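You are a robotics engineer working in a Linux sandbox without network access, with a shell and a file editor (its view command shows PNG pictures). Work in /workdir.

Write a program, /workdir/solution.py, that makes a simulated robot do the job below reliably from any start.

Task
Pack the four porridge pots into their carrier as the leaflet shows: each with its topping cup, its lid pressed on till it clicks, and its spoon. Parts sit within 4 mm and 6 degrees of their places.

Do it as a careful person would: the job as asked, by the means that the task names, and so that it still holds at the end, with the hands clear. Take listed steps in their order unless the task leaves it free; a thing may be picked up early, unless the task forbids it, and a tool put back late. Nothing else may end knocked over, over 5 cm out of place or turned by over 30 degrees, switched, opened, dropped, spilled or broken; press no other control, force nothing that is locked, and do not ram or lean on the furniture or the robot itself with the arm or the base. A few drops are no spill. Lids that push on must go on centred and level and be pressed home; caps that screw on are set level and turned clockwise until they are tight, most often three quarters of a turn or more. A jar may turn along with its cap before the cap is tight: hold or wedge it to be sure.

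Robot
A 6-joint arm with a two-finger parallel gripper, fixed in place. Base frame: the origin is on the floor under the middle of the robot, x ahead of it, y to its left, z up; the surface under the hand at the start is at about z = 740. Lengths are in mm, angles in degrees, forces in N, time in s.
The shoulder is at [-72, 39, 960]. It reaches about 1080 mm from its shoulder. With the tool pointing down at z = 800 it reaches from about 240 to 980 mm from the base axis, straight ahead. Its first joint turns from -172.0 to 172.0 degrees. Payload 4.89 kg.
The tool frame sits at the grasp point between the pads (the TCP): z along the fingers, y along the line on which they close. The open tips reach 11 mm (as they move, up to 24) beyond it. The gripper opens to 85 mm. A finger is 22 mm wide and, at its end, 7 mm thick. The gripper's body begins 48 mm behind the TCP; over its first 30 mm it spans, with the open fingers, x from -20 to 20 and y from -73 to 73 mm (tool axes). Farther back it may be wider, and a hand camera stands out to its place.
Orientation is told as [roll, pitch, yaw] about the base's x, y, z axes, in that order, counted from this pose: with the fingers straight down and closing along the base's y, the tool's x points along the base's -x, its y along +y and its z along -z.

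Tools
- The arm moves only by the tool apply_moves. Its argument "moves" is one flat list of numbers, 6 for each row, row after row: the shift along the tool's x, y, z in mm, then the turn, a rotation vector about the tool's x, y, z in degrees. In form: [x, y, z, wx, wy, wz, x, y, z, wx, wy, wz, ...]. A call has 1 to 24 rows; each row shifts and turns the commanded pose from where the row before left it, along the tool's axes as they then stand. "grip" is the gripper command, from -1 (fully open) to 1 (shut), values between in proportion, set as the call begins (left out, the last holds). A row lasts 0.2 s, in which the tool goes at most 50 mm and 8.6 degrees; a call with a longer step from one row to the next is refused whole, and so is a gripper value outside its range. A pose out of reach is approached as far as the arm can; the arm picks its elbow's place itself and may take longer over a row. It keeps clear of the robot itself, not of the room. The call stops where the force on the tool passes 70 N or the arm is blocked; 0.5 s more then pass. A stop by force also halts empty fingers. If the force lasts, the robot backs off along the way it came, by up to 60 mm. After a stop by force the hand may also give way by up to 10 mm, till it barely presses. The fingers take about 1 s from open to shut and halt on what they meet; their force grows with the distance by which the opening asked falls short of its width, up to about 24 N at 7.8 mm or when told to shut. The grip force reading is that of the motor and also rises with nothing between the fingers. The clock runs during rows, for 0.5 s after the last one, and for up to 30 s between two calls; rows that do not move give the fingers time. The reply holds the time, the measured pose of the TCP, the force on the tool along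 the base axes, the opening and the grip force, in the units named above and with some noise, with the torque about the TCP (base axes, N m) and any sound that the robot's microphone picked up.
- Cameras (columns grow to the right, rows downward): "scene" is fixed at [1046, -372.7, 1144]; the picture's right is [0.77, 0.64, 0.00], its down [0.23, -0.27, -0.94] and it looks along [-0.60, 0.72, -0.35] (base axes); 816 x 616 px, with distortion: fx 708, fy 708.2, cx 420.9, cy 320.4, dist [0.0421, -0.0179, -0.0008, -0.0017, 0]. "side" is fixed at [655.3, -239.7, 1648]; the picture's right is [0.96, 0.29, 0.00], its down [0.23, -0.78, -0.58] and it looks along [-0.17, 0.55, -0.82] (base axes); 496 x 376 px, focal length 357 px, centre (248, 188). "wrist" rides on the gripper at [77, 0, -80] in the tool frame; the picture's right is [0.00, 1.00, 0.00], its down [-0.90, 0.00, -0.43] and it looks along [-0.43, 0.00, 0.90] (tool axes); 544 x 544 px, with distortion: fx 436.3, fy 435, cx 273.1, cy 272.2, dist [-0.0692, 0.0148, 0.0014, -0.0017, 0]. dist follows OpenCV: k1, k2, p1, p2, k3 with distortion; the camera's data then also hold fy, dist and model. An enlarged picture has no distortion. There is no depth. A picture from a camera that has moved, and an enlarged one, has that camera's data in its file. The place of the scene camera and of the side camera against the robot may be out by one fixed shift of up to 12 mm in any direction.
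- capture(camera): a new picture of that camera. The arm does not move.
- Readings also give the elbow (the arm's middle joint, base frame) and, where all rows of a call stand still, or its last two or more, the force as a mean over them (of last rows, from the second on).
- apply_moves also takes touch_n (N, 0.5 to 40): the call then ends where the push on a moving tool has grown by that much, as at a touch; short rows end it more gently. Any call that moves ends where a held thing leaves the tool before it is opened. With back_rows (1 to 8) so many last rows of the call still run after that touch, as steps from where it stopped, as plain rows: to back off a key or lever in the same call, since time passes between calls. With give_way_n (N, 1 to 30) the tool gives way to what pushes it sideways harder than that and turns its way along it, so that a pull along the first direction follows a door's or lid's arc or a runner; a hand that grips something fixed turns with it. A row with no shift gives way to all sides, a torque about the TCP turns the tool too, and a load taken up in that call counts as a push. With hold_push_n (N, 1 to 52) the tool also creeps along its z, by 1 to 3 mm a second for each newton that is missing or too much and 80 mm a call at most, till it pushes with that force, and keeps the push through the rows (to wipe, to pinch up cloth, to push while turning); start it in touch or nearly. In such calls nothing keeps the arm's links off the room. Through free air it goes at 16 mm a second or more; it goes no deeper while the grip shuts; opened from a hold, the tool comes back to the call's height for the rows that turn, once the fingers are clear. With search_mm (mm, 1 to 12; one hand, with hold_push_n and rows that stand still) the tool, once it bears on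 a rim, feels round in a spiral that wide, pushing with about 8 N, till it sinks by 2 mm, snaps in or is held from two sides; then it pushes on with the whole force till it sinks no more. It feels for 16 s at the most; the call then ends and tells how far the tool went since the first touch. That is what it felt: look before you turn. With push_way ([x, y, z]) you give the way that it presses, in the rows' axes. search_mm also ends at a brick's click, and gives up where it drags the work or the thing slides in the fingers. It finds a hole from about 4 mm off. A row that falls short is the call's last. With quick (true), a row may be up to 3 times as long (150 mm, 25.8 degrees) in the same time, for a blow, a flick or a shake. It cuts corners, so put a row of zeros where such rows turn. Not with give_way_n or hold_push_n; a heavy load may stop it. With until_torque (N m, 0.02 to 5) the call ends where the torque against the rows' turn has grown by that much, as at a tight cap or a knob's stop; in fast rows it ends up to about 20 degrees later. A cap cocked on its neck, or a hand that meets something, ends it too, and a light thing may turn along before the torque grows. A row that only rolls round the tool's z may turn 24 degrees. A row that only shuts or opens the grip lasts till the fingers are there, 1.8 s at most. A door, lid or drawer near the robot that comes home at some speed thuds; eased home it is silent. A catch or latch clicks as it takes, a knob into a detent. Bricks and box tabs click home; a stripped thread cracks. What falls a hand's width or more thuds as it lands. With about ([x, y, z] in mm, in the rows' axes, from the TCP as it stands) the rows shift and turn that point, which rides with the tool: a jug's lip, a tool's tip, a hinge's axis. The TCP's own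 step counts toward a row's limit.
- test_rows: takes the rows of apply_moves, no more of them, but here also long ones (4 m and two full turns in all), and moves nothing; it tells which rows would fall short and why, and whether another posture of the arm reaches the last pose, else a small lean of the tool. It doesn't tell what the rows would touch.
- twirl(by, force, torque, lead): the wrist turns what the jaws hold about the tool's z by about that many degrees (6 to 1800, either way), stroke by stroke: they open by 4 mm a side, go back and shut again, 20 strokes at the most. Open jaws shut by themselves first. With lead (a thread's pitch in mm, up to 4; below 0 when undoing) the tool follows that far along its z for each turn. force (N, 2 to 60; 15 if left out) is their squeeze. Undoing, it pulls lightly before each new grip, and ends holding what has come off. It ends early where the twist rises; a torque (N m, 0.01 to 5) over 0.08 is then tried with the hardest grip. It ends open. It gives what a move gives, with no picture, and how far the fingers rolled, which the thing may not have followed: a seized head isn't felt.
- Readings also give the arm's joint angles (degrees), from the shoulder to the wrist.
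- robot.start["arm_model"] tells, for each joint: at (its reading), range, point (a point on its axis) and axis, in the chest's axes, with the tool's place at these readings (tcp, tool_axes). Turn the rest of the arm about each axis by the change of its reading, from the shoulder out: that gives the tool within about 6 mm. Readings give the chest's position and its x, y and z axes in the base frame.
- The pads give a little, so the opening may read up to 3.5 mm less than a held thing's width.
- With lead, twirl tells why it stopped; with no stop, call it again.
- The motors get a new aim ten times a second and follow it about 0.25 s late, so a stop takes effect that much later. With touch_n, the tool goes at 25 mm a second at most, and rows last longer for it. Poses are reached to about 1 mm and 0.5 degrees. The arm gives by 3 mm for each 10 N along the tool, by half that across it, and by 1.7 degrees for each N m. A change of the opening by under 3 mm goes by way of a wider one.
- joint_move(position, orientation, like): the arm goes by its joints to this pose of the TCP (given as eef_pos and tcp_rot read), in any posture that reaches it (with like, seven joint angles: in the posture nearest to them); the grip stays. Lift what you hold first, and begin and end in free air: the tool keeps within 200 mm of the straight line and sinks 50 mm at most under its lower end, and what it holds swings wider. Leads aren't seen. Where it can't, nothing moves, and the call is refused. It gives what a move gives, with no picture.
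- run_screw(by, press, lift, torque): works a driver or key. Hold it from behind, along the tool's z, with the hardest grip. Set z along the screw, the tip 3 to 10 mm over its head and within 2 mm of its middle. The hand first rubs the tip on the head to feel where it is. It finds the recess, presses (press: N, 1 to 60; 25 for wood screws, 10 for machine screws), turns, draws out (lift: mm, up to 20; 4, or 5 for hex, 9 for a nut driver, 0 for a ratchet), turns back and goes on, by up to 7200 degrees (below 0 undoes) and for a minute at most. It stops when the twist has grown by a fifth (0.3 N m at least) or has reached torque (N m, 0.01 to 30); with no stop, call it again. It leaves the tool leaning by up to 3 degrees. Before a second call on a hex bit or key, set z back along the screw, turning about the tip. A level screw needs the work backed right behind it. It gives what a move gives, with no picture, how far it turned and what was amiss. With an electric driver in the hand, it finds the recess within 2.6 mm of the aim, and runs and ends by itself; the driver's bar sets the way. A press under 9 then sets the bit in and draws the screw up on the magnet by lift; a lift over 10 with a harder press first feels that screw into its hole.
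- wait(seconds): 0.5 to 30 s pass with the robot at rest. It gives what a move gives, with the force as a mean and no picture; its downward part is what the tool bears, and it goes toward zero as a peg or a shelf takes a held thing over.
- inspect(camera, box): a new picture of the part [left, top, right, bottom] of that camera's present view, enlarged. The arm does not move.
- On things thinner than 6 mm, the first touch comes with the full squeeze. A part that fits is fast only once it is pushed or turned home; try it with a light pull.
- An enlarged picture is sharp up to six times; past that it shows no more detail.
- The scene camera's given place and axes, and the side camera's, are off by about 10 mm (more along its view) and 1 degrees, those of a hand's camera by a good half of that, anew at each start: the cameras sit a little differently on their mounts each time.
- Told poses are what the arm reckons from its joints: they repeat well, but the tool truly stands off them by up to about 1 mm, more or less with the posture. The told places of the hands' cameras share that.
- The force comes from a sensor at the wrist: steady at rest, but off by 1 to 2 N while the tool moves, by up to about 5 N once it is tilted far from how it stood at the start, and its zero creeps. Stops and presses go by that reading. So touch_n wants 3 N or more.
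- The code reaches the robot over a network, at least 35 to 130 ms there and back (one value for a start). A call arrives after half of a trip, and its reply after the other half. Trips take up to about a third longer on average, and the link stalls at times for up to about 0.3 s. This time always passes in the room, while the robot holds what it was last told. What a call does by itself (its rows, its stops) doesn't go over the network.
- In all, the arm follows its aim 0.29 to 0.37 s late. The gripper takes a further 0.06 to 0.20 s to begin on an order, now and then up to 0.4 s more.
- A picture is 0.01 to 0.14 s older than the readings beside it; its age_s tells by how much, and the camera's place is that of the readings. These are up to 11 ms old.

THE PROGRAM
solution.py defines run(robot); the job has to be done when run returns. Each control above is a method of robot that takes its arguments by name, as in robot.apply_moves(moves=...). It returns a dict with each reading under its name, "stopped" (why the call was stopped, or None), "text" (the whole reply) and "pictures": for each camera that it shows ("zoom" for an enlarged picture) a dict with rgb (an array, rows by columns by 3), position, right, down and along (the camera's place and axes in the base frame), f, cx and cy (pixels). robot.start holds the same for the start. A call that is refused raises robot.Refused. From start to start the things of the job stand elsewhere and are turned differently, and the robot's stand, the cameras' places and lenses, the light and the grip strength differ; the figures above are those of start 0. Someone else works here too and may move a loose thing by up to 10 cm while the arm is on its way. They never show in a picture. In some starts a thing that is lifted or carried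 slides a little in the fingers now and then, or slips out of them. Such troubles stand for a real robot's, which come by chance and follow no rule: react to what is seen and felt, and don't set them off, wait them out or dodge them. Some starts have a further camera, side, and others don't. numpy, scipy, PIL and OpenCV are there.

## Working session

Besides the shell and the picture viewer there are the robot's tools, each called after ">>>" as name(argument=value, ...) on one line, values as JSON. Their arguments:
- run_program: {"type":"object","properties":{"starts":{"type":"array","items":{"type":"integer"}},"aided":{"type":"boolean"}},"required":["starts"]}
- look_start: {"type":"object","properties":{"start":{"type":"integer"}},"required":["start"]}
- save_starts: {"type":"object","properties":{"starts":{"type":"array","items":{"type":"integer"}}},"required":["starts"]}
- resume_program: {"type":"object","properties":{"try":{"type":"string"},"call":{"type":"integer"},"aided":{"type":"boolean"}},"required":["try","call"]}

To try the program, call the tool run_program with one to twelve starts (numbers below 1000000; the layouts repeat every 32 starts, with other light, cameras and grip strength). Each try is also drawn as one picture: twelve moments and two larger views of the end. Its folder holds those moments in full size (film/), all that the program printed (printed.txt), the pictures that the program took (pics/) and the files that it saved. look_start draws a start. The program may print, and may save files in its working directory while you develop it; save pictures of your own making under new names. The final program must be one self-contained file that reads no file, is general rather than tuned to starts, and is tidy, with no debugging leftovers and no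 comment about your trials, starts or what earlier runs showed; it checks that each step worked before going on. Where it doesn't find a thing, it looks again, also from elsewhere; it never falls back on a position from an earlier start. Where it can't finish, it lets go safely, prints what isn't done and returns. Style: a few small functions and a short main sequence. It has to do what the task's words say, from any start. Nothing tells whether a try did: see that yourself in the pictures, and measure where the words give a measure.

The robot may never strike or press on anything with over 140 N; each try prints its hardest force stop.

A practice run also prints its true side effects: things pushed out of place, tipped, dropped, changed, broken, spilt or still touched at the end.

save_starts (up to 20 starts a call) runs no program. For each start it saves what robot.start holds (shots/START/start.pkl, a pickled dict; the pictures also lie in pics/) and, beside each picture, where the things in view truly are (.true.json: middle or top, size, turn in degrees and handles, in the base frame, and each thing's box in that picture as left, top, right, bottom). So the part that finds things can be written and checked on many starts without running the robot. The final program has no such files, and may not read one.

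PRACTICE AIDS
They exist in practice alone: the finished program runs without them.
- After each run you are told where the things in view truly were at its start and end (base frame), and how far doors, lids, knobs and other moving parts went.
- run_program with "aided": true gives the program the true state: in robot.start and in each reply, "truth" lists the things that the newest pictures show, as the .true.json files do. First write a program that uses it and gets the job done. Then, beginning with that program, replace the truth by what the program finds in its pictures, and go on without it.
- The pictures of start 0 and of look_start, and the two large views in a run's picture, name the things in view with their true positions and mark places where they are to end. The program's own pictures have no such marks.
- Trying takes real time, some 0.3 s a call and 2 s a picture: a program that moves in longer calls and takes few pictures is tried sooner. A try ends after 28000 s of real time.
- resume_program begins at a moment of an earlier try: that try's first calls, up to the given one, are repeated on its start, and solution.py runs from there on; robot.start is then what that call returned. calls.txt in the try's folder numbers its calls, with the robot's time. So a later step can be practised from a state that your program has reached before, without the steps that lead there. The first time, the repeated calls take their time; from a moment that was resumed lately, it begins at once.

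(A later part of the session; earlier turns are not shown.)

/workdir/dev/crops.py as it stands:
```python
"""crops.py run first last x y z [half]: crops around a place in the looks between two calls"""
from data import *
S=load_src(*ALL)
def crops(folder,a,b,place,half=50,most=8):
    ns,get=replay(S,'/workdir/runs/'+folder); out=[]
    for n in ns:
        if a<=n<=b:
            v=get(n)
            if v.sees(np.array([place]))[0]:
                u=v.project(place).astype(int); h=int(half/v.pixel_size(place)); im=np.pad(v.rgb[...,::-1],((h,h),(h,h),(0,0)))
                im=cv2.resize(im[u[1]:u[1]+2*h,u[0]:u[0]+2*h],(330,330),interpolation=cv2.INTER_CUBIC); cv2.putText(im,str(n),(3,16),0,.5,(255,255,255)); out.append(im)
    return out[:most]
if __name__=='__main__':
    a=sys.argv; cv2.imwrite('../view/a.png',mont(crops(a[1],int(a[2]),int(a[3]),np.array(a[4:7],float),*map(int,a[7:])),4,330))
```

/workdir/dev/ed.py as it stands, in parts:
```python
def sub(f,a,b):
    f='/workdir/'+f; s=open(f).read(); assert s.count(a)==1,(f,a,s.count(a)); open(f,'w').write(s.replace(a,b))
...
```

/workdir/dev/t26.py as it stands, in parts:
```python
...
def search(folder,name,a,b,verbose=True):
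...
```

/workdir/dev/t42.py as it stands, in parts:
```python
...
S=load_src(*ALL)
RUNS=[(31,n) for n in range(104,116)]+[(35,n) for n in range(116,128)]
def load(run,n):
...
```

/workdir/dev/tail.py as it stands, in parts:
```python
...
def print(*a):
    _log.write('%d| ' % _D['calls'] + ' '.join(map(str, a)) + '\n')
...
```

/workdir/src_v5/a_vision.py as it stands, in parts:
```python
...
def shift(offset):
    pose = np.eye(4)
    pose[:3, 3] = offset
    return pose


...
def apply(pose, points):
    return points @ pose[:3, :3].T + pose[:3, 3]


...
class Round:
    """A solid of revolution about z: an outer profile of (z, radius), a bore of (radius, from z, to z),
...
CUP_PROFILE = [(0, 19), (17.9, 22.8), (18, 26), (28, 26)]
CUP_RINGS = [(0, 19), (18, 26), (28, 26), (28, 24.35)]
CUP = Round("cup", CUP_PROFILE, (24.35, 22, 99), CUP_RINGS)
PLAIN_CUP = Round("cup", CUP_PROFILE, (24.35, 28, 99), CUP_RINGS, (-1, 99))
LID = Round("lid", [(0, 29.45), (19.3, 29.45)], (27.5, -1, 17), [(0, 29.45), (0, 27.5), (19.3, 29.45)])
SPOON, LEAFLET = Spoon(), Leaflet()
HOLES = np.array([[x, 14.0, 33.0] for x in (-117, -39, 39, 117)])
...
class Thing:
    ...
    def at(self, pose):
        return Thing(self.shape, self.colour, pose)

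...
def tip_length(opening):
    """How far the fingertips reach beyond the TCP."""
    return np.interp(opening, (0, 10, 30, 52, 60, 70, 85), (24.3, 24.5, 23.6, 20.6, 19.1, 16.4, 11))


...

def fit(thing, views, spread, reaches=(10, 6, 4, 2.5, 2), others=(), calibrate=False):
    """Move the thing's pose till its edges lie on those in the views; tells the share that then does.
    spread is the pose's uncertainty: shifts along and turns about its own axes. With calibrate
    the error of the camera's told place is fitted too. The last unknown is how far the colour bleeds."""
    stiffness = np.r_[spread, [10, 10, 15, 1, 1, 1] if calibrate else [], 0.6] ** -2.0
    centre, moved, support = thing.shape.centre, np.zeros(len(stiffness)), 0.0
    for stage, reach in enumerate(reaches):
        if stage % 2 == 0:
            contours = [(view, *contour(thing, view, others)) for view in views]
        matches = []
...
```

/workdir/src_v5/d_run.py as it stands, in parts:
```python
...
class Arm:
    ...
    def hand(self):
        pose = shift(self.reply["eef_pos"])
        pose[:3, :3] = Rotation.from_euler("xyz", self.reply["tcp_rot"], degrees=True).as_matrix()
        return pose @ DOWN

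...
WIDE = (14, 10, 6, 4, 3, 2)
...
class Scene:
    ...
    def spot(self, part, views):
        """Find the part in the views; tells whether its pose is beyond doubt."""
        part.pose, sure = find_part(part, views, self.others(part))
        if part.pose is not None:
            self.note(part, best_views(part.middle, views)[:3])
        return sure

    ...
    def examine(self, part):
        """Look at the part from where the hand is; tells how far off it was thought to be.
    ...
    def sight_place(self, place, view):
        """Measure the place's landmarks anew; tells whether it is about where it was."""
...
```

```bash
cd /workdir/dev && cat ed.py build.sh && python3 - <<'EOF'
from ed import *
sub(A,'''PLAIN_CUP = Round("cup", CUP_PROFILE, (24.35, 28, 99), CUP_RINGS, (-1, 99))
''','''PLAIN_CUP = Round("cup", CUP_PROFILE, (24.35, 28, 99), CUP_RINGS, (-1, 99))
DARK_CUP = Round("cup", CUP_PROFILE, (24.35, 28, 99), CUP_RINGS)
''')
sub(A,'''def fit(thing, views, spread, reaches=(10, 6, 4, 2.5, 2), others=(), calibrate=False):
''','''def fit_outline(thing, views, spread, reaches, others, calibrate):
''')
s=open(A).read().rstrip('\n')+'''


def fit(thing, views, spread, reaches, others=(), calibrate=False):
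    """Fit the look of the thing that suits the views best: in dim light the chocolate cup is dark all over."""
    looks = [thing.at(thing.pose), *([Thing(DARK_CUP, thing.colour, thing.pose)] if thing.colour == "chocolate" else [])]
    supports = [fit_outline(look, views, spread, reaches, others, calibrate) for look in looks]
    thing.pose = looks[np.argmax(supports)].pose
    return max(supports)

'''
open(A,'w').write(s)
EOF
grep -n "fit(" ../src/*.py | cut -c1-170; tail -5 ../src_v5/a_vision.py | cat -A | tail -4
```

```text
def sub(f,a,b):
    f='/workdir/'+f; s=open(f).read(); assert s.count(a)==1,(f,a,s.count(a)); open(f,'w').write(s.replace(a,b))
A,B,C,D,T='src/a_vision.py','src/b_find.py','src/c_plan.py','src/d_run.py','dev/tail.py'
#!/bin/sh
# DROP="'spoon','red pot'" SPAN=0,1 TILT=0 drops these parts on purpose; RESUME="'020_start18',382" [LOOK="'red lid'"] [EXP=dev/e.py] for resume_program
cd /workdir; cat src/a_vision.py src/b_find.py src/c_plan.py src/d_run.py > solution.py
if [ "$1" != final ]; then cat dev/tail.py >> solution.py; echo "_DROP, _SPAN, _TILT = [$DROP], (${SPAN:-0,1}), ${TILT:-0}" >> solution.py; fi
if [ -n "$RESUME" ]; then cat dev/resume.py $EXP >> solution.py; echo "_RESUME, _LOOK = ($RESUME), [$LOOK]" >> solution.py; fi
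python3 -c "import ast;ast.parse(open('/workdir/solution.py').read())"; wc -l solution.py
../src/b_find.py:31:            fit(thing, [view], spread, (12, 8, 6, 4), hiding)
../src/b_find.py:32:            support = fit(thing, views, spread, (6, 4, 3, 2), hiding)
../src/b_find.py:55:        support = fit(carrier, views, LEVEL, reaches, calibrate=True)
../src/b_find.py:66:            supports = [fit(tray, views, LEVEL, (14, 10, 6, 4, 3), others) for tray in trays]
../src/b_find.py:238:            fit(guess, chosen, freedom(guess), (8, 6, 6, 5), others)
../src/b_find.py:239:            support = fit(guess, chosen, freedom(guess), (5, 4, 3, 2), others + holder_of(guess))
../src/d_run.py:212:        fit(self.carrier, views, LEVEL, (4, 3, 2, 2), calibrate=True)
../src/d_run.py:252:            fit(found, [view, *self.views[part]], freedom(part), WIDE, others)
../src/d_run.py:253:            support = fit(found.at(found.pose), [view], (1, 1, 1, 1, 1, 1), (4, 3), others)
../src/d_run.py:274:            if fit(found, views, LEVEL, WIDE, self.others(self.carrier)) < 0.55:
../src/d_run.py:286:            if fit(found, [view], (3, 3, 0.01, 0.01, 0.01, 2), WIDE[1:], self.others(thing)) > SEEN + 0.05:
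../src/d_run.py:298:            support = fit(guess, [view], spread * (2 if swing else 1), WIDE, self.others(part))
../src/d_run.py:308:        if fit(part, [view], (2, 2, 1, 3, 3, 2), WIDE[1:], self.others(part)) < SEEN or not self.in_seat(part):
            views[0].lens.error = views[0].lens.error @ shift(step[6:9]) @ turn(step[9:12])$
        good = np.minimum(quality * 1.5, 1) * np.exp(-0.5 * ((ways - rows @ step) / 0.9) ** 2)$
        support = good @ telling / (telling.sum() + 10)$
    return support$Traceback (most recent call last):
  File "<stdin>", line 9, in <module>
FileNotFoundError: [Errno 2] No such file or directory: 'src/a_vision.py'
```

```bash
cd /workdir/dev && OMP_NUM_THREADS=1 OPENBLAS_NUM_THREADS=1 timeout 570 python3 t42.py | tee t42_after.txt
```

```text
multiprocessing.pool.RemoteTraceback: 
"""
Traceback (most recent call last):
  File "/workdir/dev/t42.py", line 29, in one
    t0=time.process_time(); sc,V,T,q,_,_=load(*a); out='%d cal %.2f '%(a[1],q)
                                         ~~~~^^^^
  File "/workdir/dev/t42.py", line 18, in load
    V=[get(k) for k in N[:4]]; sc=S.Scene(FakeArm(V[-1].hand)); q=S.calibrate(sc.carrier,V)
                                                                  ~~~~~~~~~~~^^^^^^^^^^^^^^
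  File "sol", line 495, in calibrate
  File "sol", line 490, in sight_carrier
  File "sol", line 481, in find_marked
NameError: name 'fit' is not defined
"""

The above exception was the direct cause of the following exception:

Traceback (most recent call last):
  File "/workdir/dev/t42.py", line 40, in <module>
    for o in Pool(2).imap(one,[r for r in RUNS if len(sys.argv)<2 or str(r[1]) in sys.argv]): print(o,flush=True)
             ~~~~~~~~~~~~^^^^^^^^^^^^^^^^^^^^^^^^^^^^^^^^^^^^^^^^^^^^^^^^^^^^^^^^^^^^^^^^^^^
NameError: name 'fit' is not defined
```

```bash
cd /workdir && python3 - <<'EOF'
A='src/a_vision.py'
s=open(A).read().rstrip('\n')+'''


def fit(thing, views, spread, reaches, others=(), calibrate=False):
    """Fit the look of the thing that suits the views best: in dim light the chocolate cup is dark all over."""
    looks = [thing.at(thing.pose), *([Thing(DARK_CUP, thing.colour, thing.pose)] if thing.colour == "chocolate" else [])]
    supports = [fit_outline(look, views, spread, reaches, others, calibrate) for look in looks]
    thing.pose = looks[np.argmax(supports)].pose
    return max(supports)

'''
open(A,'w').write(s)
EOF
cd dev && OMP_NUM_THREADS=1 OPENBLAS_NUM_THREADS=1 timeout 570 python3 t42.py | tee t42_after.txt
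```

```text
104 cal 0.94 [chocolate cup  e0.8 t1 0s] [banana cup  e1.7 t2 0s] 12s
105 cal 0.93 [hazelnut cup UNSURE e1.9 t5 9s] [chocolate cup  e2.3 t6 1s] [banana cup  e1.6 t2 0s] 20s
106 cal 0.90 [yellow pot UNSURE e1.9 t0 4s] [green pot UNSURE e1.4 t1 10s] [chocolate cup UNSURE e2.7 t8 13s] [banana cup  e1.8 t1 0s] 35s
107 cal 0.95 [chocolate cup  e0.3 t-0 0s] [banana cup  e1.6 t1 0s] 13s
108 cal 0.95 [red pot UNSURE e1.6 t2 13s] [chocolate cup  e0.8 t1 1s] [banana cup  e2.6 t3 0s] 22s
109 cal 0.94 [chocolate cup UNSURE e1.0 t1 5s] [banana cup  e1.2 t1 0s] 17s
110 cal 0.96 [chocolate cup  e0.8 t-1 1s] [banana cup  e0.4 t1 0s] 10s
111 cal 0.95 [chocolate cup  e2.0 t4 1s] [banana cup  e1.0 t0 0s] 14s
112 cal 0.94 [chocolate cup  e2.0 t1 1s] [raspberry cup  e2.8 t-7 0s] [banana cup  e1.2 t1 0s] 12s
113 cal 0.92 [hazelnut cup UNSURE e3.7 t3 10s] [chocolate cup  e2.7 t2 1s] [raspberry cup UNSURE e3.5 t3 1s] [banana cup  e3.1 t3 0s] [red spoon  e3.5 t1 1s] [green spoon  e4.0 t0 1s] 20s
114 cal 0.95 [chocolate cup  e1.1 t1 1s] [banana cup  e1.4 t1 0s] 9s
115 cal 0.94 [chocolate cup  e0.6 t-1 1s] [banana cup  e0.6 t2 0s] 10s
116 cal 0.90 [chocolate cup  e0.6 t1 1s] [banana cup  e1.1 t2 0s] 14s
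117 cal 0.94 [chocolate cup  e2.3 t4 1s] [banana cup  e0.9 t1 0s] 11s
118 cal 0.95 [chocolate cup  e1.4 t4 1s] [banana cup  e0.9 t-1 0s] 13s
119 cal 0.94 [chocolate cup  e2.7 t4 1s] [banana cup  e0.7 t1 0s] 9s
120 cal 0.96 [chocolate cup  e1.2 t1 1s] [banana cup  e1.1 t1 0s] 13s
121 cal 0.95 [chocolate cup  e1.8 t4 1s] [banana cup  e1.6 t0 0s] 13s
122 cal 0.91 [hazelnut cup UNSURE e0.9 t2 11s] [chocolate cup  e1.4 t2 0s] [banana cup  e1.2 t2 0s] 20s
123 cal 0.94 [chocolate cup  e1.3 t-1 0s] [banana cup  e1.7 t0 0s] 10s
124 cal 0.93 [chocolate cup  e2.2 t1 1s] [raspberry cup  e4.1 t-14 0s] [banana cup  e1.3 t1 0s] 9s
125 cal 0.94 [chocolate cup  e1.6 t1 1s] [banana cup  e1.6 t1 0s] 15s
126 cal 0.87 [hazelnut cup UNSURE e2.6 t2 10s] [chocolate cup UNSURE e2.3 t1 14s] [banana cup  e5.2 t4 1s] 39s
127 cal 0.95 [chocolate cup  e1.2 t3 1s] [raspberry cup UNSURE e1.1 t3 1s] [banana cup  e2.0 t1 0s] 9s
```

```bash
cd /workdir/dev && cat > t46.py <<'EOF'
from t42 import *
def job(a):
    sc,V,T,q,get,N=load(*a); t=[t for t in T if 'chocolate' in t['name']][0]; c=np.array(t['centre'])
    for p in sc.pots: sc.spot(p,V)
    others=sc.others(); out='%d t%2d '%(a[1],t['tilt'])
    near=[]
    for k in N[14:]:
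        v=get(k,68)
        if np.linalg.norm(v.hand[:3,3]-c)<105: near.append(v)
        if len(near)==2: break
    p=sc.cups[1]; sc.spot(p,V)
    for v in near:
        sc.arm.look=lambda: v; e=sc.examine(p); q=S.fit(p.at(p.pose),[v],(1,)*6,(4,3),others)
        out+='(%d: %.2f mv%4.1f e%4.1f t%2.0f) '%(v.n,q,e,np.linalg.norm(p.middle-c),p.tilt)
    # hover and seat views
    for pot in sc.pots: pot.pose=sc.seat(pot).pose
    seat=sc.seat(p).pose; out+=' | '
    later=[k for k in N if k>near[-1].n][:3]
    for k in later:
        v=get(k,52); rel=v.hand[:3,3]-S.apply(seat,S.Z*23)
        if np.hypot(*rel[:2])<60 and rel[2]<75:
            g0=near[-1]; hand=v.hand
            pose=S.shift([*(hand[:3,3]+hand[:3,2]*(S.tip_length(52)-3))]-S.Z*23)
            for sh in (S.PLAIN_CUP,S.DARK_CUP):
                g=S.Thing(sh,'chocolate',pose.copy()); q=S.fit_outline(g,[v],np.r_[2.5,1,2.5,1.5,2,1.5],S.WIDE,sc.others(p),False); out+='h(%.2f %s) '%(q,(g.pose-pose)[:3,3])
        elif np.hypot(*rel[:2])<70 and rel[2]<120:
            v=get(k,63); sc.sight_place(sc.seat(p),v); seat=sc.seat(p).pose
            for sh in (S.PLAIN_CUP,S.DARK_CUP):
                g=S.Thing(sh,'chocolate',seat.copy()); q=S.fit_outline(g,[v],(2,2,1,3,3,2),S.WIDE[1:],sc.others(p),False); out+='s(%.2f e%.1f t%.0f) '%(q,np.linalg.norm(g.middle-p.at(seat).middle),g.tilt)
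            break
    return out
if __name__=='__main__':
    from multiprocessing import Pool
    for o in Pool(2).imap(job,RUNS): print(o,flush=True)
EOF
OMP_NUM_THREADS=1 OPENBLAS_NUM_THREADS=1 timeout 570 python3 t46.py
```

```text
104 t 0 (135: 0.74 mv 1.2 e 0.5 t 1)  | h(0.62 [ 0.2 -1.3 -1.3]) h(0.54 [ 0.2 -1.3 -1.2]) s(0.82 e0.7 t0) s(0.48 e1.0 t3) 
105 t 0 (183: 0.52 mv 1.6 e 1.8 t 5)  | h(0.52 [ 0.2 -0.3  0.1]) h(0.58 [ 0.5  0.7 -1.2]) s(0.79 e0.7 t1) s(0.66 e0.5 t0) 
106 t 0 (153: 0.73 mv 5.9 e 1.9 t 0) (157: 0.76 mv 0.1 e 1.9 t 0)  | h(0.66 [-0.3 -0.9 -0.3]) h(0.51 [-0.5 -0.4 -0.5]) s(0.77 e0.5 t0) s(0.43 e0.4 t0) 
107 t18 (162: 0.78 mv 1.4 e 0.3 t18)  | h(0.70 [-0.2  0.8  0.3]) h(0.55 [-0.3  0.8  0.4]) s(0.80 e0.7 t0) s(0.67 e0.4 t0) 
108 t 0 (189: 0.74 mv 0.9 e 1.3 t 1)  | h(0.62 [-1.2 -0.7 -0.1]) h(0.58 [-1.2 -0.7 -0. ]) s(0.80 e0.4 t0) s(0.63 e0.1 t0) 
109 t 0 (182: 0.70 mv 1.5 e 0.9 t 2)  | h(0.73 [ 1.2 -0.8 -0.3]) h(0.53 [ 1.  -0.7 -0.3]) s(0.82 e0.7 t0) s(0.57 e0.9 t4) 
110 t19 (138: 0.78 mv 0.7 e 1.2 t18)  | h(0.77 [0.2 1.  0.6]) h(0.53 [0.3 1.  0.6]) s(0.78 e0.8 t0) s(0.41 e0.6 t1) 
111 t 0 (137: 0.84 mv 3.2 e 0.8 t 0)  | h(0.63 [ 0.2 -1.2  0.2]) h(0.59 [ 0.  -1.   0.1]) s(0.84 e0.3 t0) s(0.57 e0.9 t4) 
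112 t 0 (188: 0.72 mv 1.3 e 1.5 t 0)  | h(0.65 [-0.4 -0.7  0.2]) h(0.64 [-0.4 -0.8  0.4]) s(0.84 e0.9 t0) s(0.62 e1.1 t4) 
113 t 0 (157: 0.71 mv 0.4 e 2.8 t 1)  | h(0.56 [ 2.5 -0.5 -0.4]) h(0.47 [ 2.3 -0.5 -0.2]) s(0.76 e0.7 t1) s(0.30 e0.8 t1) 
114 t 0 (137: 0.70 mv 0.2 e 1.2 t 1)  | h(0.62 [ 0.2 -0.  -0.4]) h(0.59 [ 0.2 -0.  -0.3]) s(0.82 e0.9 t0) s(0.54 e0.9 t0) 
115 t18 (133: 0.84 mv 0.6 e 0.8 t18) (135: 0.74 mv 0.3 e 0.8 t18)  | h(0.54 [ 1.  -0.   1.2]) h(0.58 [ 0.6  0.1 -0.6]) s(0.85 e0.9 t0) s(0.59 e0.5 t1) 
116 t 0 (206: 0.68 mv 0.5 e 0.5 t 1)  | h(0.49 [ 0.7 -0.4  0.6]) h(0.55 [-0.7 -0.7 -0.5]) s(0.70 e0.9 t0) s(0.61 e0.2 t0) 
117 t 0 (134: 0.75 mv 3.0 e 1.1 t 0) (309: 0.15 mv inf e 1.1 t 0)  | 
118 t 0 (146: 0.65 mv 1.4 e 1.0 t 2)  | h(0.70 [ 0.8 -0.6  0.1]) h(0.54 [ 0.7 -0.6  0.1]) s(0.84 e0.8 t0) s(0.69 e0.5 t0) 
119 t 0 (170: 0.75 mv 3.1 e 1.5 t 1)  | h(0.68 [-0.6 -0.6 -1.1]) h(0.43 [-0.5 -0.6 -1. ]) s(0.80 e0.2 t0) s(0.43 e0.1 t0) 
120 t20 (178: 0.83 mv 2.2 e 0.5 t20) (277: 0.06 mv inf e 0.5 t20)  | 
121 t 0 (144: 0.65 mv 2.9 e 2.0 t 1) (162: 0.81 mv 1.7 e 1.0 t 1)  | h(0.53 [-0.1 -1.   0.2]) h(0.46 [-0.4 -1.   0. ]) s(0.84 e0.4 t0) s(0.70 e0.3 t0) 
122 t 0 (152: 0.65 mv 1.4 e 1.3 t 0)  | h(0.57 [-1.4 -0.4 -1.7]) h(0.59 [-0.   0.2 -3.1]) s(0.75 e0.4 t1) s(0.33 e0.3 t1) 
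123 t18 (153: 0.82 mv 0.9 e 1.3 t18) (158: 0.71 mv 1.5 e 1.2 t20)  | h(0.66 [-0.3  0.2  2.3]) h(0.73 [-0.1  1.4 -3.7]) s(0.81 e0.6 t0) s(0.76 e0.3 t0) 
124 t 0 (279: 0.69 mv 0.6 e 2.0 t 1) (281: 0.75 mv 0.6 e 1.8 t 1)  | h(0.64 [ 0.8  0.  -0.8]) h(0.53 [ 0.7 -0.1 -0.7]) 
125 t 0 (137: 0.83 mv 0.4 e 1.3 t 0) (139: 0.70 mv 0.3 e 1.5 t 0)  | 
126 t 0 (229: 0.61 mv 1.9 e 2.5 t 2) (233: 0.73 mv 0.5 e 2.1 t 2)  | h(0.56 [ 0.7 -0.2 -0.3]) h(0.49 [ 1.  -0.  -1.4]) s(0.74 e1.1 t0) s(0.65 e0.7 t1) 
127 t 0 (158: 0.69 mv 2.4 e 1.4 t 0)  | h(0.58 [-0.2 -0.6 -0.6]) h(0.60 [-0.2 -0.5 -0.5]) s(0.84 e0.8 t0) s(0.62 e0.8 t0) 
```

```bash
cd /workdir && cat dev/t26.py; cat dev/t30.py | head -40; grep -n -i "chocolate" runs/*/printed.txt | grep -i setback | cut -c1-140 | head -30
```

```text
"""t26.py run 'name' first last: search a part in the looks between two calls"""
from crops import *
import time
np.set_printoptions(suppress=True,precision=1,linewidth=200)
def search(folder,name,a,b,verbose=True):
    ns,get=replay(S,'/workdir/runs/'+folder); V=[get(n) for n in ns if a<=n<=b]
    T=[t for t in things_of(S,V[-1]) if str(t)!=name]; p=thing_named(S,name); t0=time.time()
    for rank,(kind,att) in enumerate(S.searches(p.shape) if verbose else ()):
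        t1=time.time(); G=[(S.best_shift(g,s,S.best_views(g.middle,V)[:3],T),g) for g,s in kind(p,att,V,T)]; sc={id(g):q for q,g in G}
        for g in list(S.shortlist(G,4+2*rank))[:4]:
            ch=S.best_views(g.middle,V); S.fit(g,ch,S.freedom(g),(8,6,6,5),T); s=S.fit(g,ch,S.freedom(g),(5,4,3,2),T+S.holder_of(g))
            print('  ',kind.__name__,len(G),'score %.2f sup %.2f'%(sc[id(g)],s),g.middle,'tilt %.0f'%g.tilt,S.plausible(g,T),'%.0fs'%(time.time()-t1))
    t0=time.time(); p.pose,sure=S.find_part(p,V,T)
    if p.pose is None: return print(name,'NONE')
    flip=p.shape is S.LID and S.wrong_way_up(p,S.best_views(p.middle,V)[:3],T)
    print(folder,name,a,b,sure,p.middle,'tilt %.0f'%p.tilt,'flip',flip,'%.0fs'%(time.time()-t0))
if __name__=='__main__': a=sys.argv; search(a[1],a[2],int(a[3]),int(a[4]),len(a)>5)
import pickle,glob,numpy as np,sys,re
np.set_printoptions(suppress=True,precision=1,linewidth=200)
for d in sorted(sum((glob.glob(f'/workdir/runs/{r}_start*') for r in sys.argv[1:]),[])):
    L=pickle.load(open(d+'/looks.pkl','rb')); log=open(d+'/log.txt').read().split('\n')
    for k,l in enumerate(L):
        if l['by']!='check_seat': continue
        line=[x for x in log if re.match(r'\d+\| check_seat',x) and int(x.split('|')[0])>=l['n']][0]
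        if 'spoon' not in line: continue
        car=[u for u in l['truth'] if u['name']=='pot carrier']
        sp=[u for u in l['truth'] if 'spoon' in u['name']]
        if not sp or not car: print('no truth');continue
        u=min(sp,key=lambda u:np.linalg.norm((np.array(u['centre'])-l['hand'][:3,3])[:2]))
        cp=dict(l['things'])['None carrier']
        loc=np.linalg.inv(cp)@np.r_[u['centre'],1]; x=min([-117,-39,39,117],key=lambda x:abs(x-loc[0]))
        i=log.index(line); j=max(n for n in range(i) if '| plan' in log[n])
        lows=[re.search(r'lower (\w+) off (\[.*\])',x).groups() for x in log[j:i] if '| lower' in x]
        print(d[-11:],l['n'],line.split()[2],'tilt',u['tilt'],'off',loc[:2]-[x,-37.05],'| est',' '.join(line.split()[5:-2]),'|',re.search(r'lean \d+',log[j]).group(),len(lows),lows[-1][1])
runs/035_start124/printed.txt:2:Setback: the chocolate cup wasn't found.
runs/035_start124/printed.txt:3:Setback: the chocolate cup wasn't found.
runs/035_start124/printed.txt:4:Setback: the chocolate cup wasn't found.
runs/035_start125/printed.txt:1:Setback: the chocolate cup wasn't between the fingers.
```

```bash
cd /workdir
grep -n "search.*chocolate\|chocolate.*search\|spot chocolate" runs/02[3-9]_*/log.txt runs/03[0-4]_*/log.txt | cut -c1-190 | awk -F: '{split($3,a,"|"); if (a[1]+0>70) print}' | head -30
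```

```text
runs/025_start23/log.txt:213:229| spot chocolate cup sure [754.3 266.4 765.7] tilt 5 ERR [-0.7  0.4  1.7] tilt 5/0 cpu 0.3
runs/025_start24/log.txt:210:226| spot chocolate cup UNSURE [304.9 465.3 820.8] tilt 18 ERR [-129.1   86.3  -13.2] tilt 18/0 cpu 6.9
runs/025_start24/log.txt:211:246| spot chocolate cup UNSURE [301.8 458.7 755.7] tilt 6 ERR [-132.2   79.7  -78.3] tilt 6/0 cpu 13.2
runs/025_start24/log.txt:217:254| spot chocolate cup UNSURE [300.7 457.8 820.9] tilt 14 ERR [-133.3   78.8  -13.1] tilt 14/0 cpu 8.7
runs/025_start24/log.txt:218:274| spot chocolate cup sure [301.4 461.9 824.1] tilt 0 ERR [-132.6   82.9   -9.9] tilt 0/0 cpu 12.8
runs/025_start24/log.txt:224:282| spot chocolate cup False cpu 7.9
runs/025_start24/log.txt:225:302| spot chocolate cup UNSURE [1007.7  245.9  760.7] tilt 25 ERR [ 444.7 -330.1    6.7] tilt 25/0 cpu 11.3
runs/025_start24/log.txt:232:312| spot chocolate cup False cpu 7.1
runs/025_start24/log.txt:233:332| spot chocolate cup False cpu 13.3
runs/025_start24/log.txt:296:384| spot chocolate cup False cpu 0.0
runs/025_start24/log.txt:297:404| spot chocolate cup UNSURE [299.  456.5 757.3] tilt 11 ERR [ -2.   -5.5 -76.7] tilt 11/0 cpu 9.9
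runs/025_start24/log.txt:303:412| spot chocolate cup False cpu 5.4
runs/025_start24/log.txt:304:432| spot chocolate cup False cpu 8.9
runs/025_start24/log.txt:307:432| spot chocolate cup False cpu 0.0
runs/025_start24/log.txt:308:452| spot chocolate cup UNSURE [1013.5  241.6  760.3] tilt 23 ERR [ 494.5 -276.4    6.3] tilt 23/180 cpu 9.8
runs/025_start24/log.txt:315:464| spot chocolate cup False cpu 6.8
runs/025_start24/log.txt:316:484| spot chocolate cup False cpu 13.1
runs/025_start24/log.txt:319:484| spot chocolate cup False cpu 0.0
runs/025_start24/log.txt:320:504| spot chocolate cup UNSURE [1008.5  245.8  760.6] tilt 24 ERR [ 489.5 -272.2    6.6] tilt 24/180 cpu 6.8
runs/025_start24/log.txt:327:516| spot chocolate cup False cpu 5.1
runs/025_start24/log.txt:328:536| spot chocolate cup False cpu 11.2
runs/029_start28/log.txt:143:138| spot chocolate cup sure [838.5 371.4 754.2] tilt 1 ERR [-0.5  0.4  0.2] tilt 1/0 cpu 0.2
```

```bash
cd /workdir/dev && grep -n "spot chocolate" ../runs/026*/log.txt ../runs/028*/log.txt | cut -c1-150 | head; cat > t47.py <<'EOF'
from t26 import *
new=S.fit
def old(thing,views,spread,reaches,others=(),calibrate=False): return S.fit_outline(thing,views,spread,reaches,others,calibrate)
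def job(a):
    for name,f in (('old',old),('new',new)):
        S.fit=f; print(name,end=' '); search(*a,False)
    sys.stdout.flush()
from multiprocessing import Pool
Pool(2).map(job,[('025_start24','chocolate cup',a,b) for a,b in ((218,226),(218,246),(275,282),(275,302),(305,332),(433,452),(457,484))]+[('025_start23','chocolate cup',222,229)],1)
EOF
OMP_NUM_THREADS=1 OPENBLAS_NUM_THREADS=1 timeout 570 python3 t47.py; python3 - <<'EOF'
import pickle
L=pickle.load(open('/workdir/runs/025_start24/looks.pkl','rb'))
for l in L:
    for t in l['truth']:
        if 'chocolate' in t['name'] and 200<l['n']<490: print(l['n'],t['centre'],t['tilt'],end=' | ')
EOF
```

```text
old 025_start24 chocolate cup 218 226 True [520.2 518.3 753.7] tilt 180 flip False 3s
new 025_start24 chocolate cup 218 226 True [520.2 518.3 753.7] tilt 180 flip False 3s
old 025_start24 chocolate cup 275 282 True [521.2 518.7 753. ] tilt 180 flip False 5s
new 025_start24 chocolate cup 275 282 True [521.2 518.7 753. ] tilt 180 flip False 5s
old 025_start24 chocolate cup 218 246 True [520.1 518.2 753.8] tilt 180 flip False 8s
new 025_start24 chocolate cup 218 246 True [520.1 518.2 753.8] tilt 180 flip False 9s
old 025_start24 chocolate cup 275 302 True [520.1 518.  753.8] tilt 179 flip False 7s
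new 025_start24 chocolate cup 275 302 True [520.1 518.  753.8] tilt 179 flip False 6s
old 025_start24 chocolate cup 305 332 True [520.2 518.1 753.5] tilt 180 flip False 9s
new 025_start24 chocolate cup 305 332 True [520.2 518.1 753.5] tilt 180 flip False 9s
old 025_start24 chocolate cup 433 452 True [520.1 518.  754. ] tilt 180 flip False 4s
new 025_start24 chocolate cup 433 452 True [520.1 518.  754. ] tilt 180 flip False 5s
old 025_start23 chocolate cup 222 229 True [755.1 265.8 763.4] tilt 5 flip False 0s
new 025_start23 chocolate cup 222 229 True [755.1 265.8 763.4] tilt 5 flip False 0s
old 025_start24 chocolate cup 457 484 True [520.2 518.1 753.8] tilt 180 flip False 7s
new 025_start24 chocolate cup 457 484 True [520.2 518.1 753.8] tilt 180 flip False 8s
202 [603.0, 472.0, 760.0] 20 | 209 [603.0, 472.0, 760.0] 20 | 211 [603.0, 472.0, 760.0] 20 | 213 [603.0, 472.0, 760.0] 20 | 222 [519.0, 518.0, 754.0] 180 | 224 [519.0, 518.0, 754.0] 180 | 226 [519.0, 518.0, 754.0] 180 | 228 [519.0, 518.0, 754.0] 180 | 230 [519.0, 518.0, 754.0] 180 | 232 [519.0, 518.0, 754.0] 180 | 234 [519.0, 518.0, 754.0] 180 | 236 [519.0, 518.0, 754.0] 180 | 238 [519.0, 518.0, 754.0] 180 | 240 [519.0, 518.0, 754.0] 180 | 242 [519.0, 518.0, 754.0] 180 | 244 [519.0, 518.0, 754.0] 180 | 246 [519.0, 518.0, 754.0] 180 | 248 [519.0, 518.0, 754.0] 180 | 250 [519.0, 518.0, 754.0] 180 | 252 [519.0, 518.0, 754.0] 180 | 254 [519.0, 518.0, 754.0] 180 | 256 [519.0, 518.0, 754.0] 180 | 258 [519.0, 518.0, 754.0] 180 | 260 [519.0, 518.0, 754.0] 180 | 262 [519.0, 518.0, 754.0] 180 | 264 [519.0, 518.0, 754.0] 180 | 266 [519.0, 518.0, 754.0] 180 | 268 [519.0, 518.0, 754.0] 180 | 270 [519.0, 518.0, 754.0] 180 | 272 [519.0, 518.0, 754.0] 180 | 274 [519.0, 518.0, 754.0] 180 | 276 [519.0, 518.0, 754.0] 180 | 278 [519.0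, 518.0, 754.0] 180 | 280 [519.0, 518.0, 754.0] 180 | 282 [519.0, 518.0, 754.0] 180 | 284 [519.0, 518.0, 754.0] 180 | 286 [519.0, 518.0, 754.0] 180 | 288 [519.0, 518.0, 754.0] 180 | 290 [519.0, 518.0, 754.0] 180 | 292 [519.0, 518.0, 754.0] 180 | 294 [519.0, 518.0, 754.0] 180 | 296 [519.0, 518.0, 754.0] 180 | 298 [519.0, 518.0, 754.0] 180 | 300 [519.0, 518.0, 754.0] 180 | 302 [519.0, 518.0, 754.0] 180 | 304 [519.0, 518.0, 754.0] 180 | 306 [519.0, 518.0, 754.0] 180 | 308 [519.0, 518.0, 754.0] 180 | 310 [519.0, 518.0, 754.0] 180 | 312 [519.0, 518.0, 754.0] 180 | 314 [519.0, 518.0, 754.0] 180 | 316 [519.0, 518.0, 754.0] 180 | 318 [519.0, 518.0, 754.0] 180 | 320 [519.0, 518.0, 754.0] 180 | 322 [519.0, 518.0, 754.0] 180 | 324 [519.0, 518.0, 754.0] 180 | 326 [519.0, 518.0, 754.0] 180 | 328 [519.0, 518.0, 754.0] 180 | 330 [519.0, 518.0, 754.0] 180 | 332 [519.0, 518.0, 754.0] 180 | 335 [519.0, 518.0, 754.0] 180 | 337 [519.0, 518.0, 754.0] 180 | 341 [519.0, 518.0, 754.0] 180 | 348 [519.0, 518.0, 754.0] 180 | 350 [519.0, 518.0, 754.0] 180 | 352 [519.0, 518.0, 754.0] 180 | 362 [519.0, 518.0, 754.0] 180 | 364 [519.0, 518.0, 754.0] 180 | 366 [519.0, 518.0, 754.0] 180 | 368 [519.0, 518.0, 754.0] 180 | 370 [519.0, 518.0, 754.0] 180 | 372 [519.0, 518.0, 754.0] 180 | 377 [519.0, 518.0, 754.0] 180 | 384 [519.0, 518.0, 754.0] 180 | 386 [519.0, 518.0, 754.0] 180 | 388 [519.0, 518.0, 754.0] 180 | 390 [519.0, 518.0, 754.0] 180 | 392 [519.0, 518.0, 754.0] 180 | 394 [519.0, 518.0, 754.0] 180 | 396 [519.0, 518.0, 754.0] 180 | 398 [519.0, 518.0, 754.0] 180 | 400 [519.0, 518.0, 754.0] 180 | 402 [519.0, 518.0, 754.0] 180 | 404 [519.0, 518.0, 754.0] 180 | 406 [519.0, 518.0, 754.0] 180 | 408 [519.0, 518.0, 754.0] 180 | 410 [519.0, 518.0, 754.0] 180 | 412 [519.0, 518.0, 754.0] 180 | 414 [519.0, 518.0,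 754.0] 180 | 416 [519.0, 518.0, 754.0] 180 | 418 [519.0, 518.0, 754.0] 180 | 420 [519.0, 518.0, 754.0] 180 | 422 [519.0, 518.0, 754.0] 180 | 424 [519.0, 518.0, 754.0] 180 | 426 [519.0, 518.0, 754.0] 180 | 428 [519.0, 518.0, 754.0] 180 | 430 [519.0, 518.0, 754.0] 180 | 432 [519.0, 518.0, 754.0] 180 | 434 [519.0, 518.0, 754.0] 180 | 436 [519.0, 518.0, 754.0] 180 | 438 [519.0, 518.0, 754.0] 180 | 440 [519.0, 518.0, 754.0] 180 | 442 [519.0, 518.0, 754.0] 180 | 444 [519.0, 518.0, 754.0] 180 | 446 [519.0, 518.0, 754.0] 180 | 448 [519.0, 518.0, 754.0] 180 | 450 [519.0, 518.0, 754.0] 180 | 452 [519.0, 518.0, 754.0] 180 | 454 [519.0, 518.0, 754.0] 180 | 457 [519.0, 518.0, 754.0] 180 | 460 [519.0, 518.0, 754.0] 180 | 462 [519.0, 518.0, 754.0] 180 | 464 [519.0, 518.0, 754.0] 180 | 466 [519.0, 518.0, 754.0] 180 | 468 [519.0, 518.0, 754.0] 180 | 470 [519.0, 518.0, 754.0] 180 | 472 [519.0, 518.0, 754.0] 180 | 474 [519.0, 518.0, 754.0] 180 | 476 [519.0, 518.0, 754.0] 180 | 478 [519.0, 518.0, 754.0] 180 | 480 [519.0, 518.0, 754.0] 180 | 482 [519.0, 518.0, 754.0] 180 | 484 [519.0, 518.0, 754.0] 180 | 486 [519.0, 518.0, 754.0] 180 | 488 [519.0, 518.0, 754.0] 180 | 
```

```bash
cd /workdir && sh dev/build.sh final && diff solution.py src_v5/final.py; mkdir -p src_v6 && cp src/*.py src_v6/ && cp solution.py src_v6/final.py; python3 -m pyflakes solution.py 2>/dev/null
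```

```text
1502 solution.py
186d185
< DARK_CUP = Round("cup", CUP_PROFILE, (24.35, 28, 99), CUP_RINGS)
416c415
< def fit_outline(thing, views, spread, reaches, others, calibrate):
---
> def fit(thing, views, spread, reaches=(10, 6, 4, 2.5, 2), others=(), calibrate=False):
450,458d448
< 
< 
< def fit(thing, views, spread, reaches, others=(), calibrate=False):
<     """Fit the look of the thing that suits the views best: in dim light the chocolate cup is dark all over."""
<     looks = [thing.at(thing.pose), *([Thing(DARK_CUP, thing.colour, thing.pose)] if thing.colour == "chocolate" else [])]
<     supports = [fit_outline(look, views, spread, reaches, others, calibrate) for look in looks]
<     thing.pose = looks[np.argmax(supports)].pose
<     return max(supports)
< 
```

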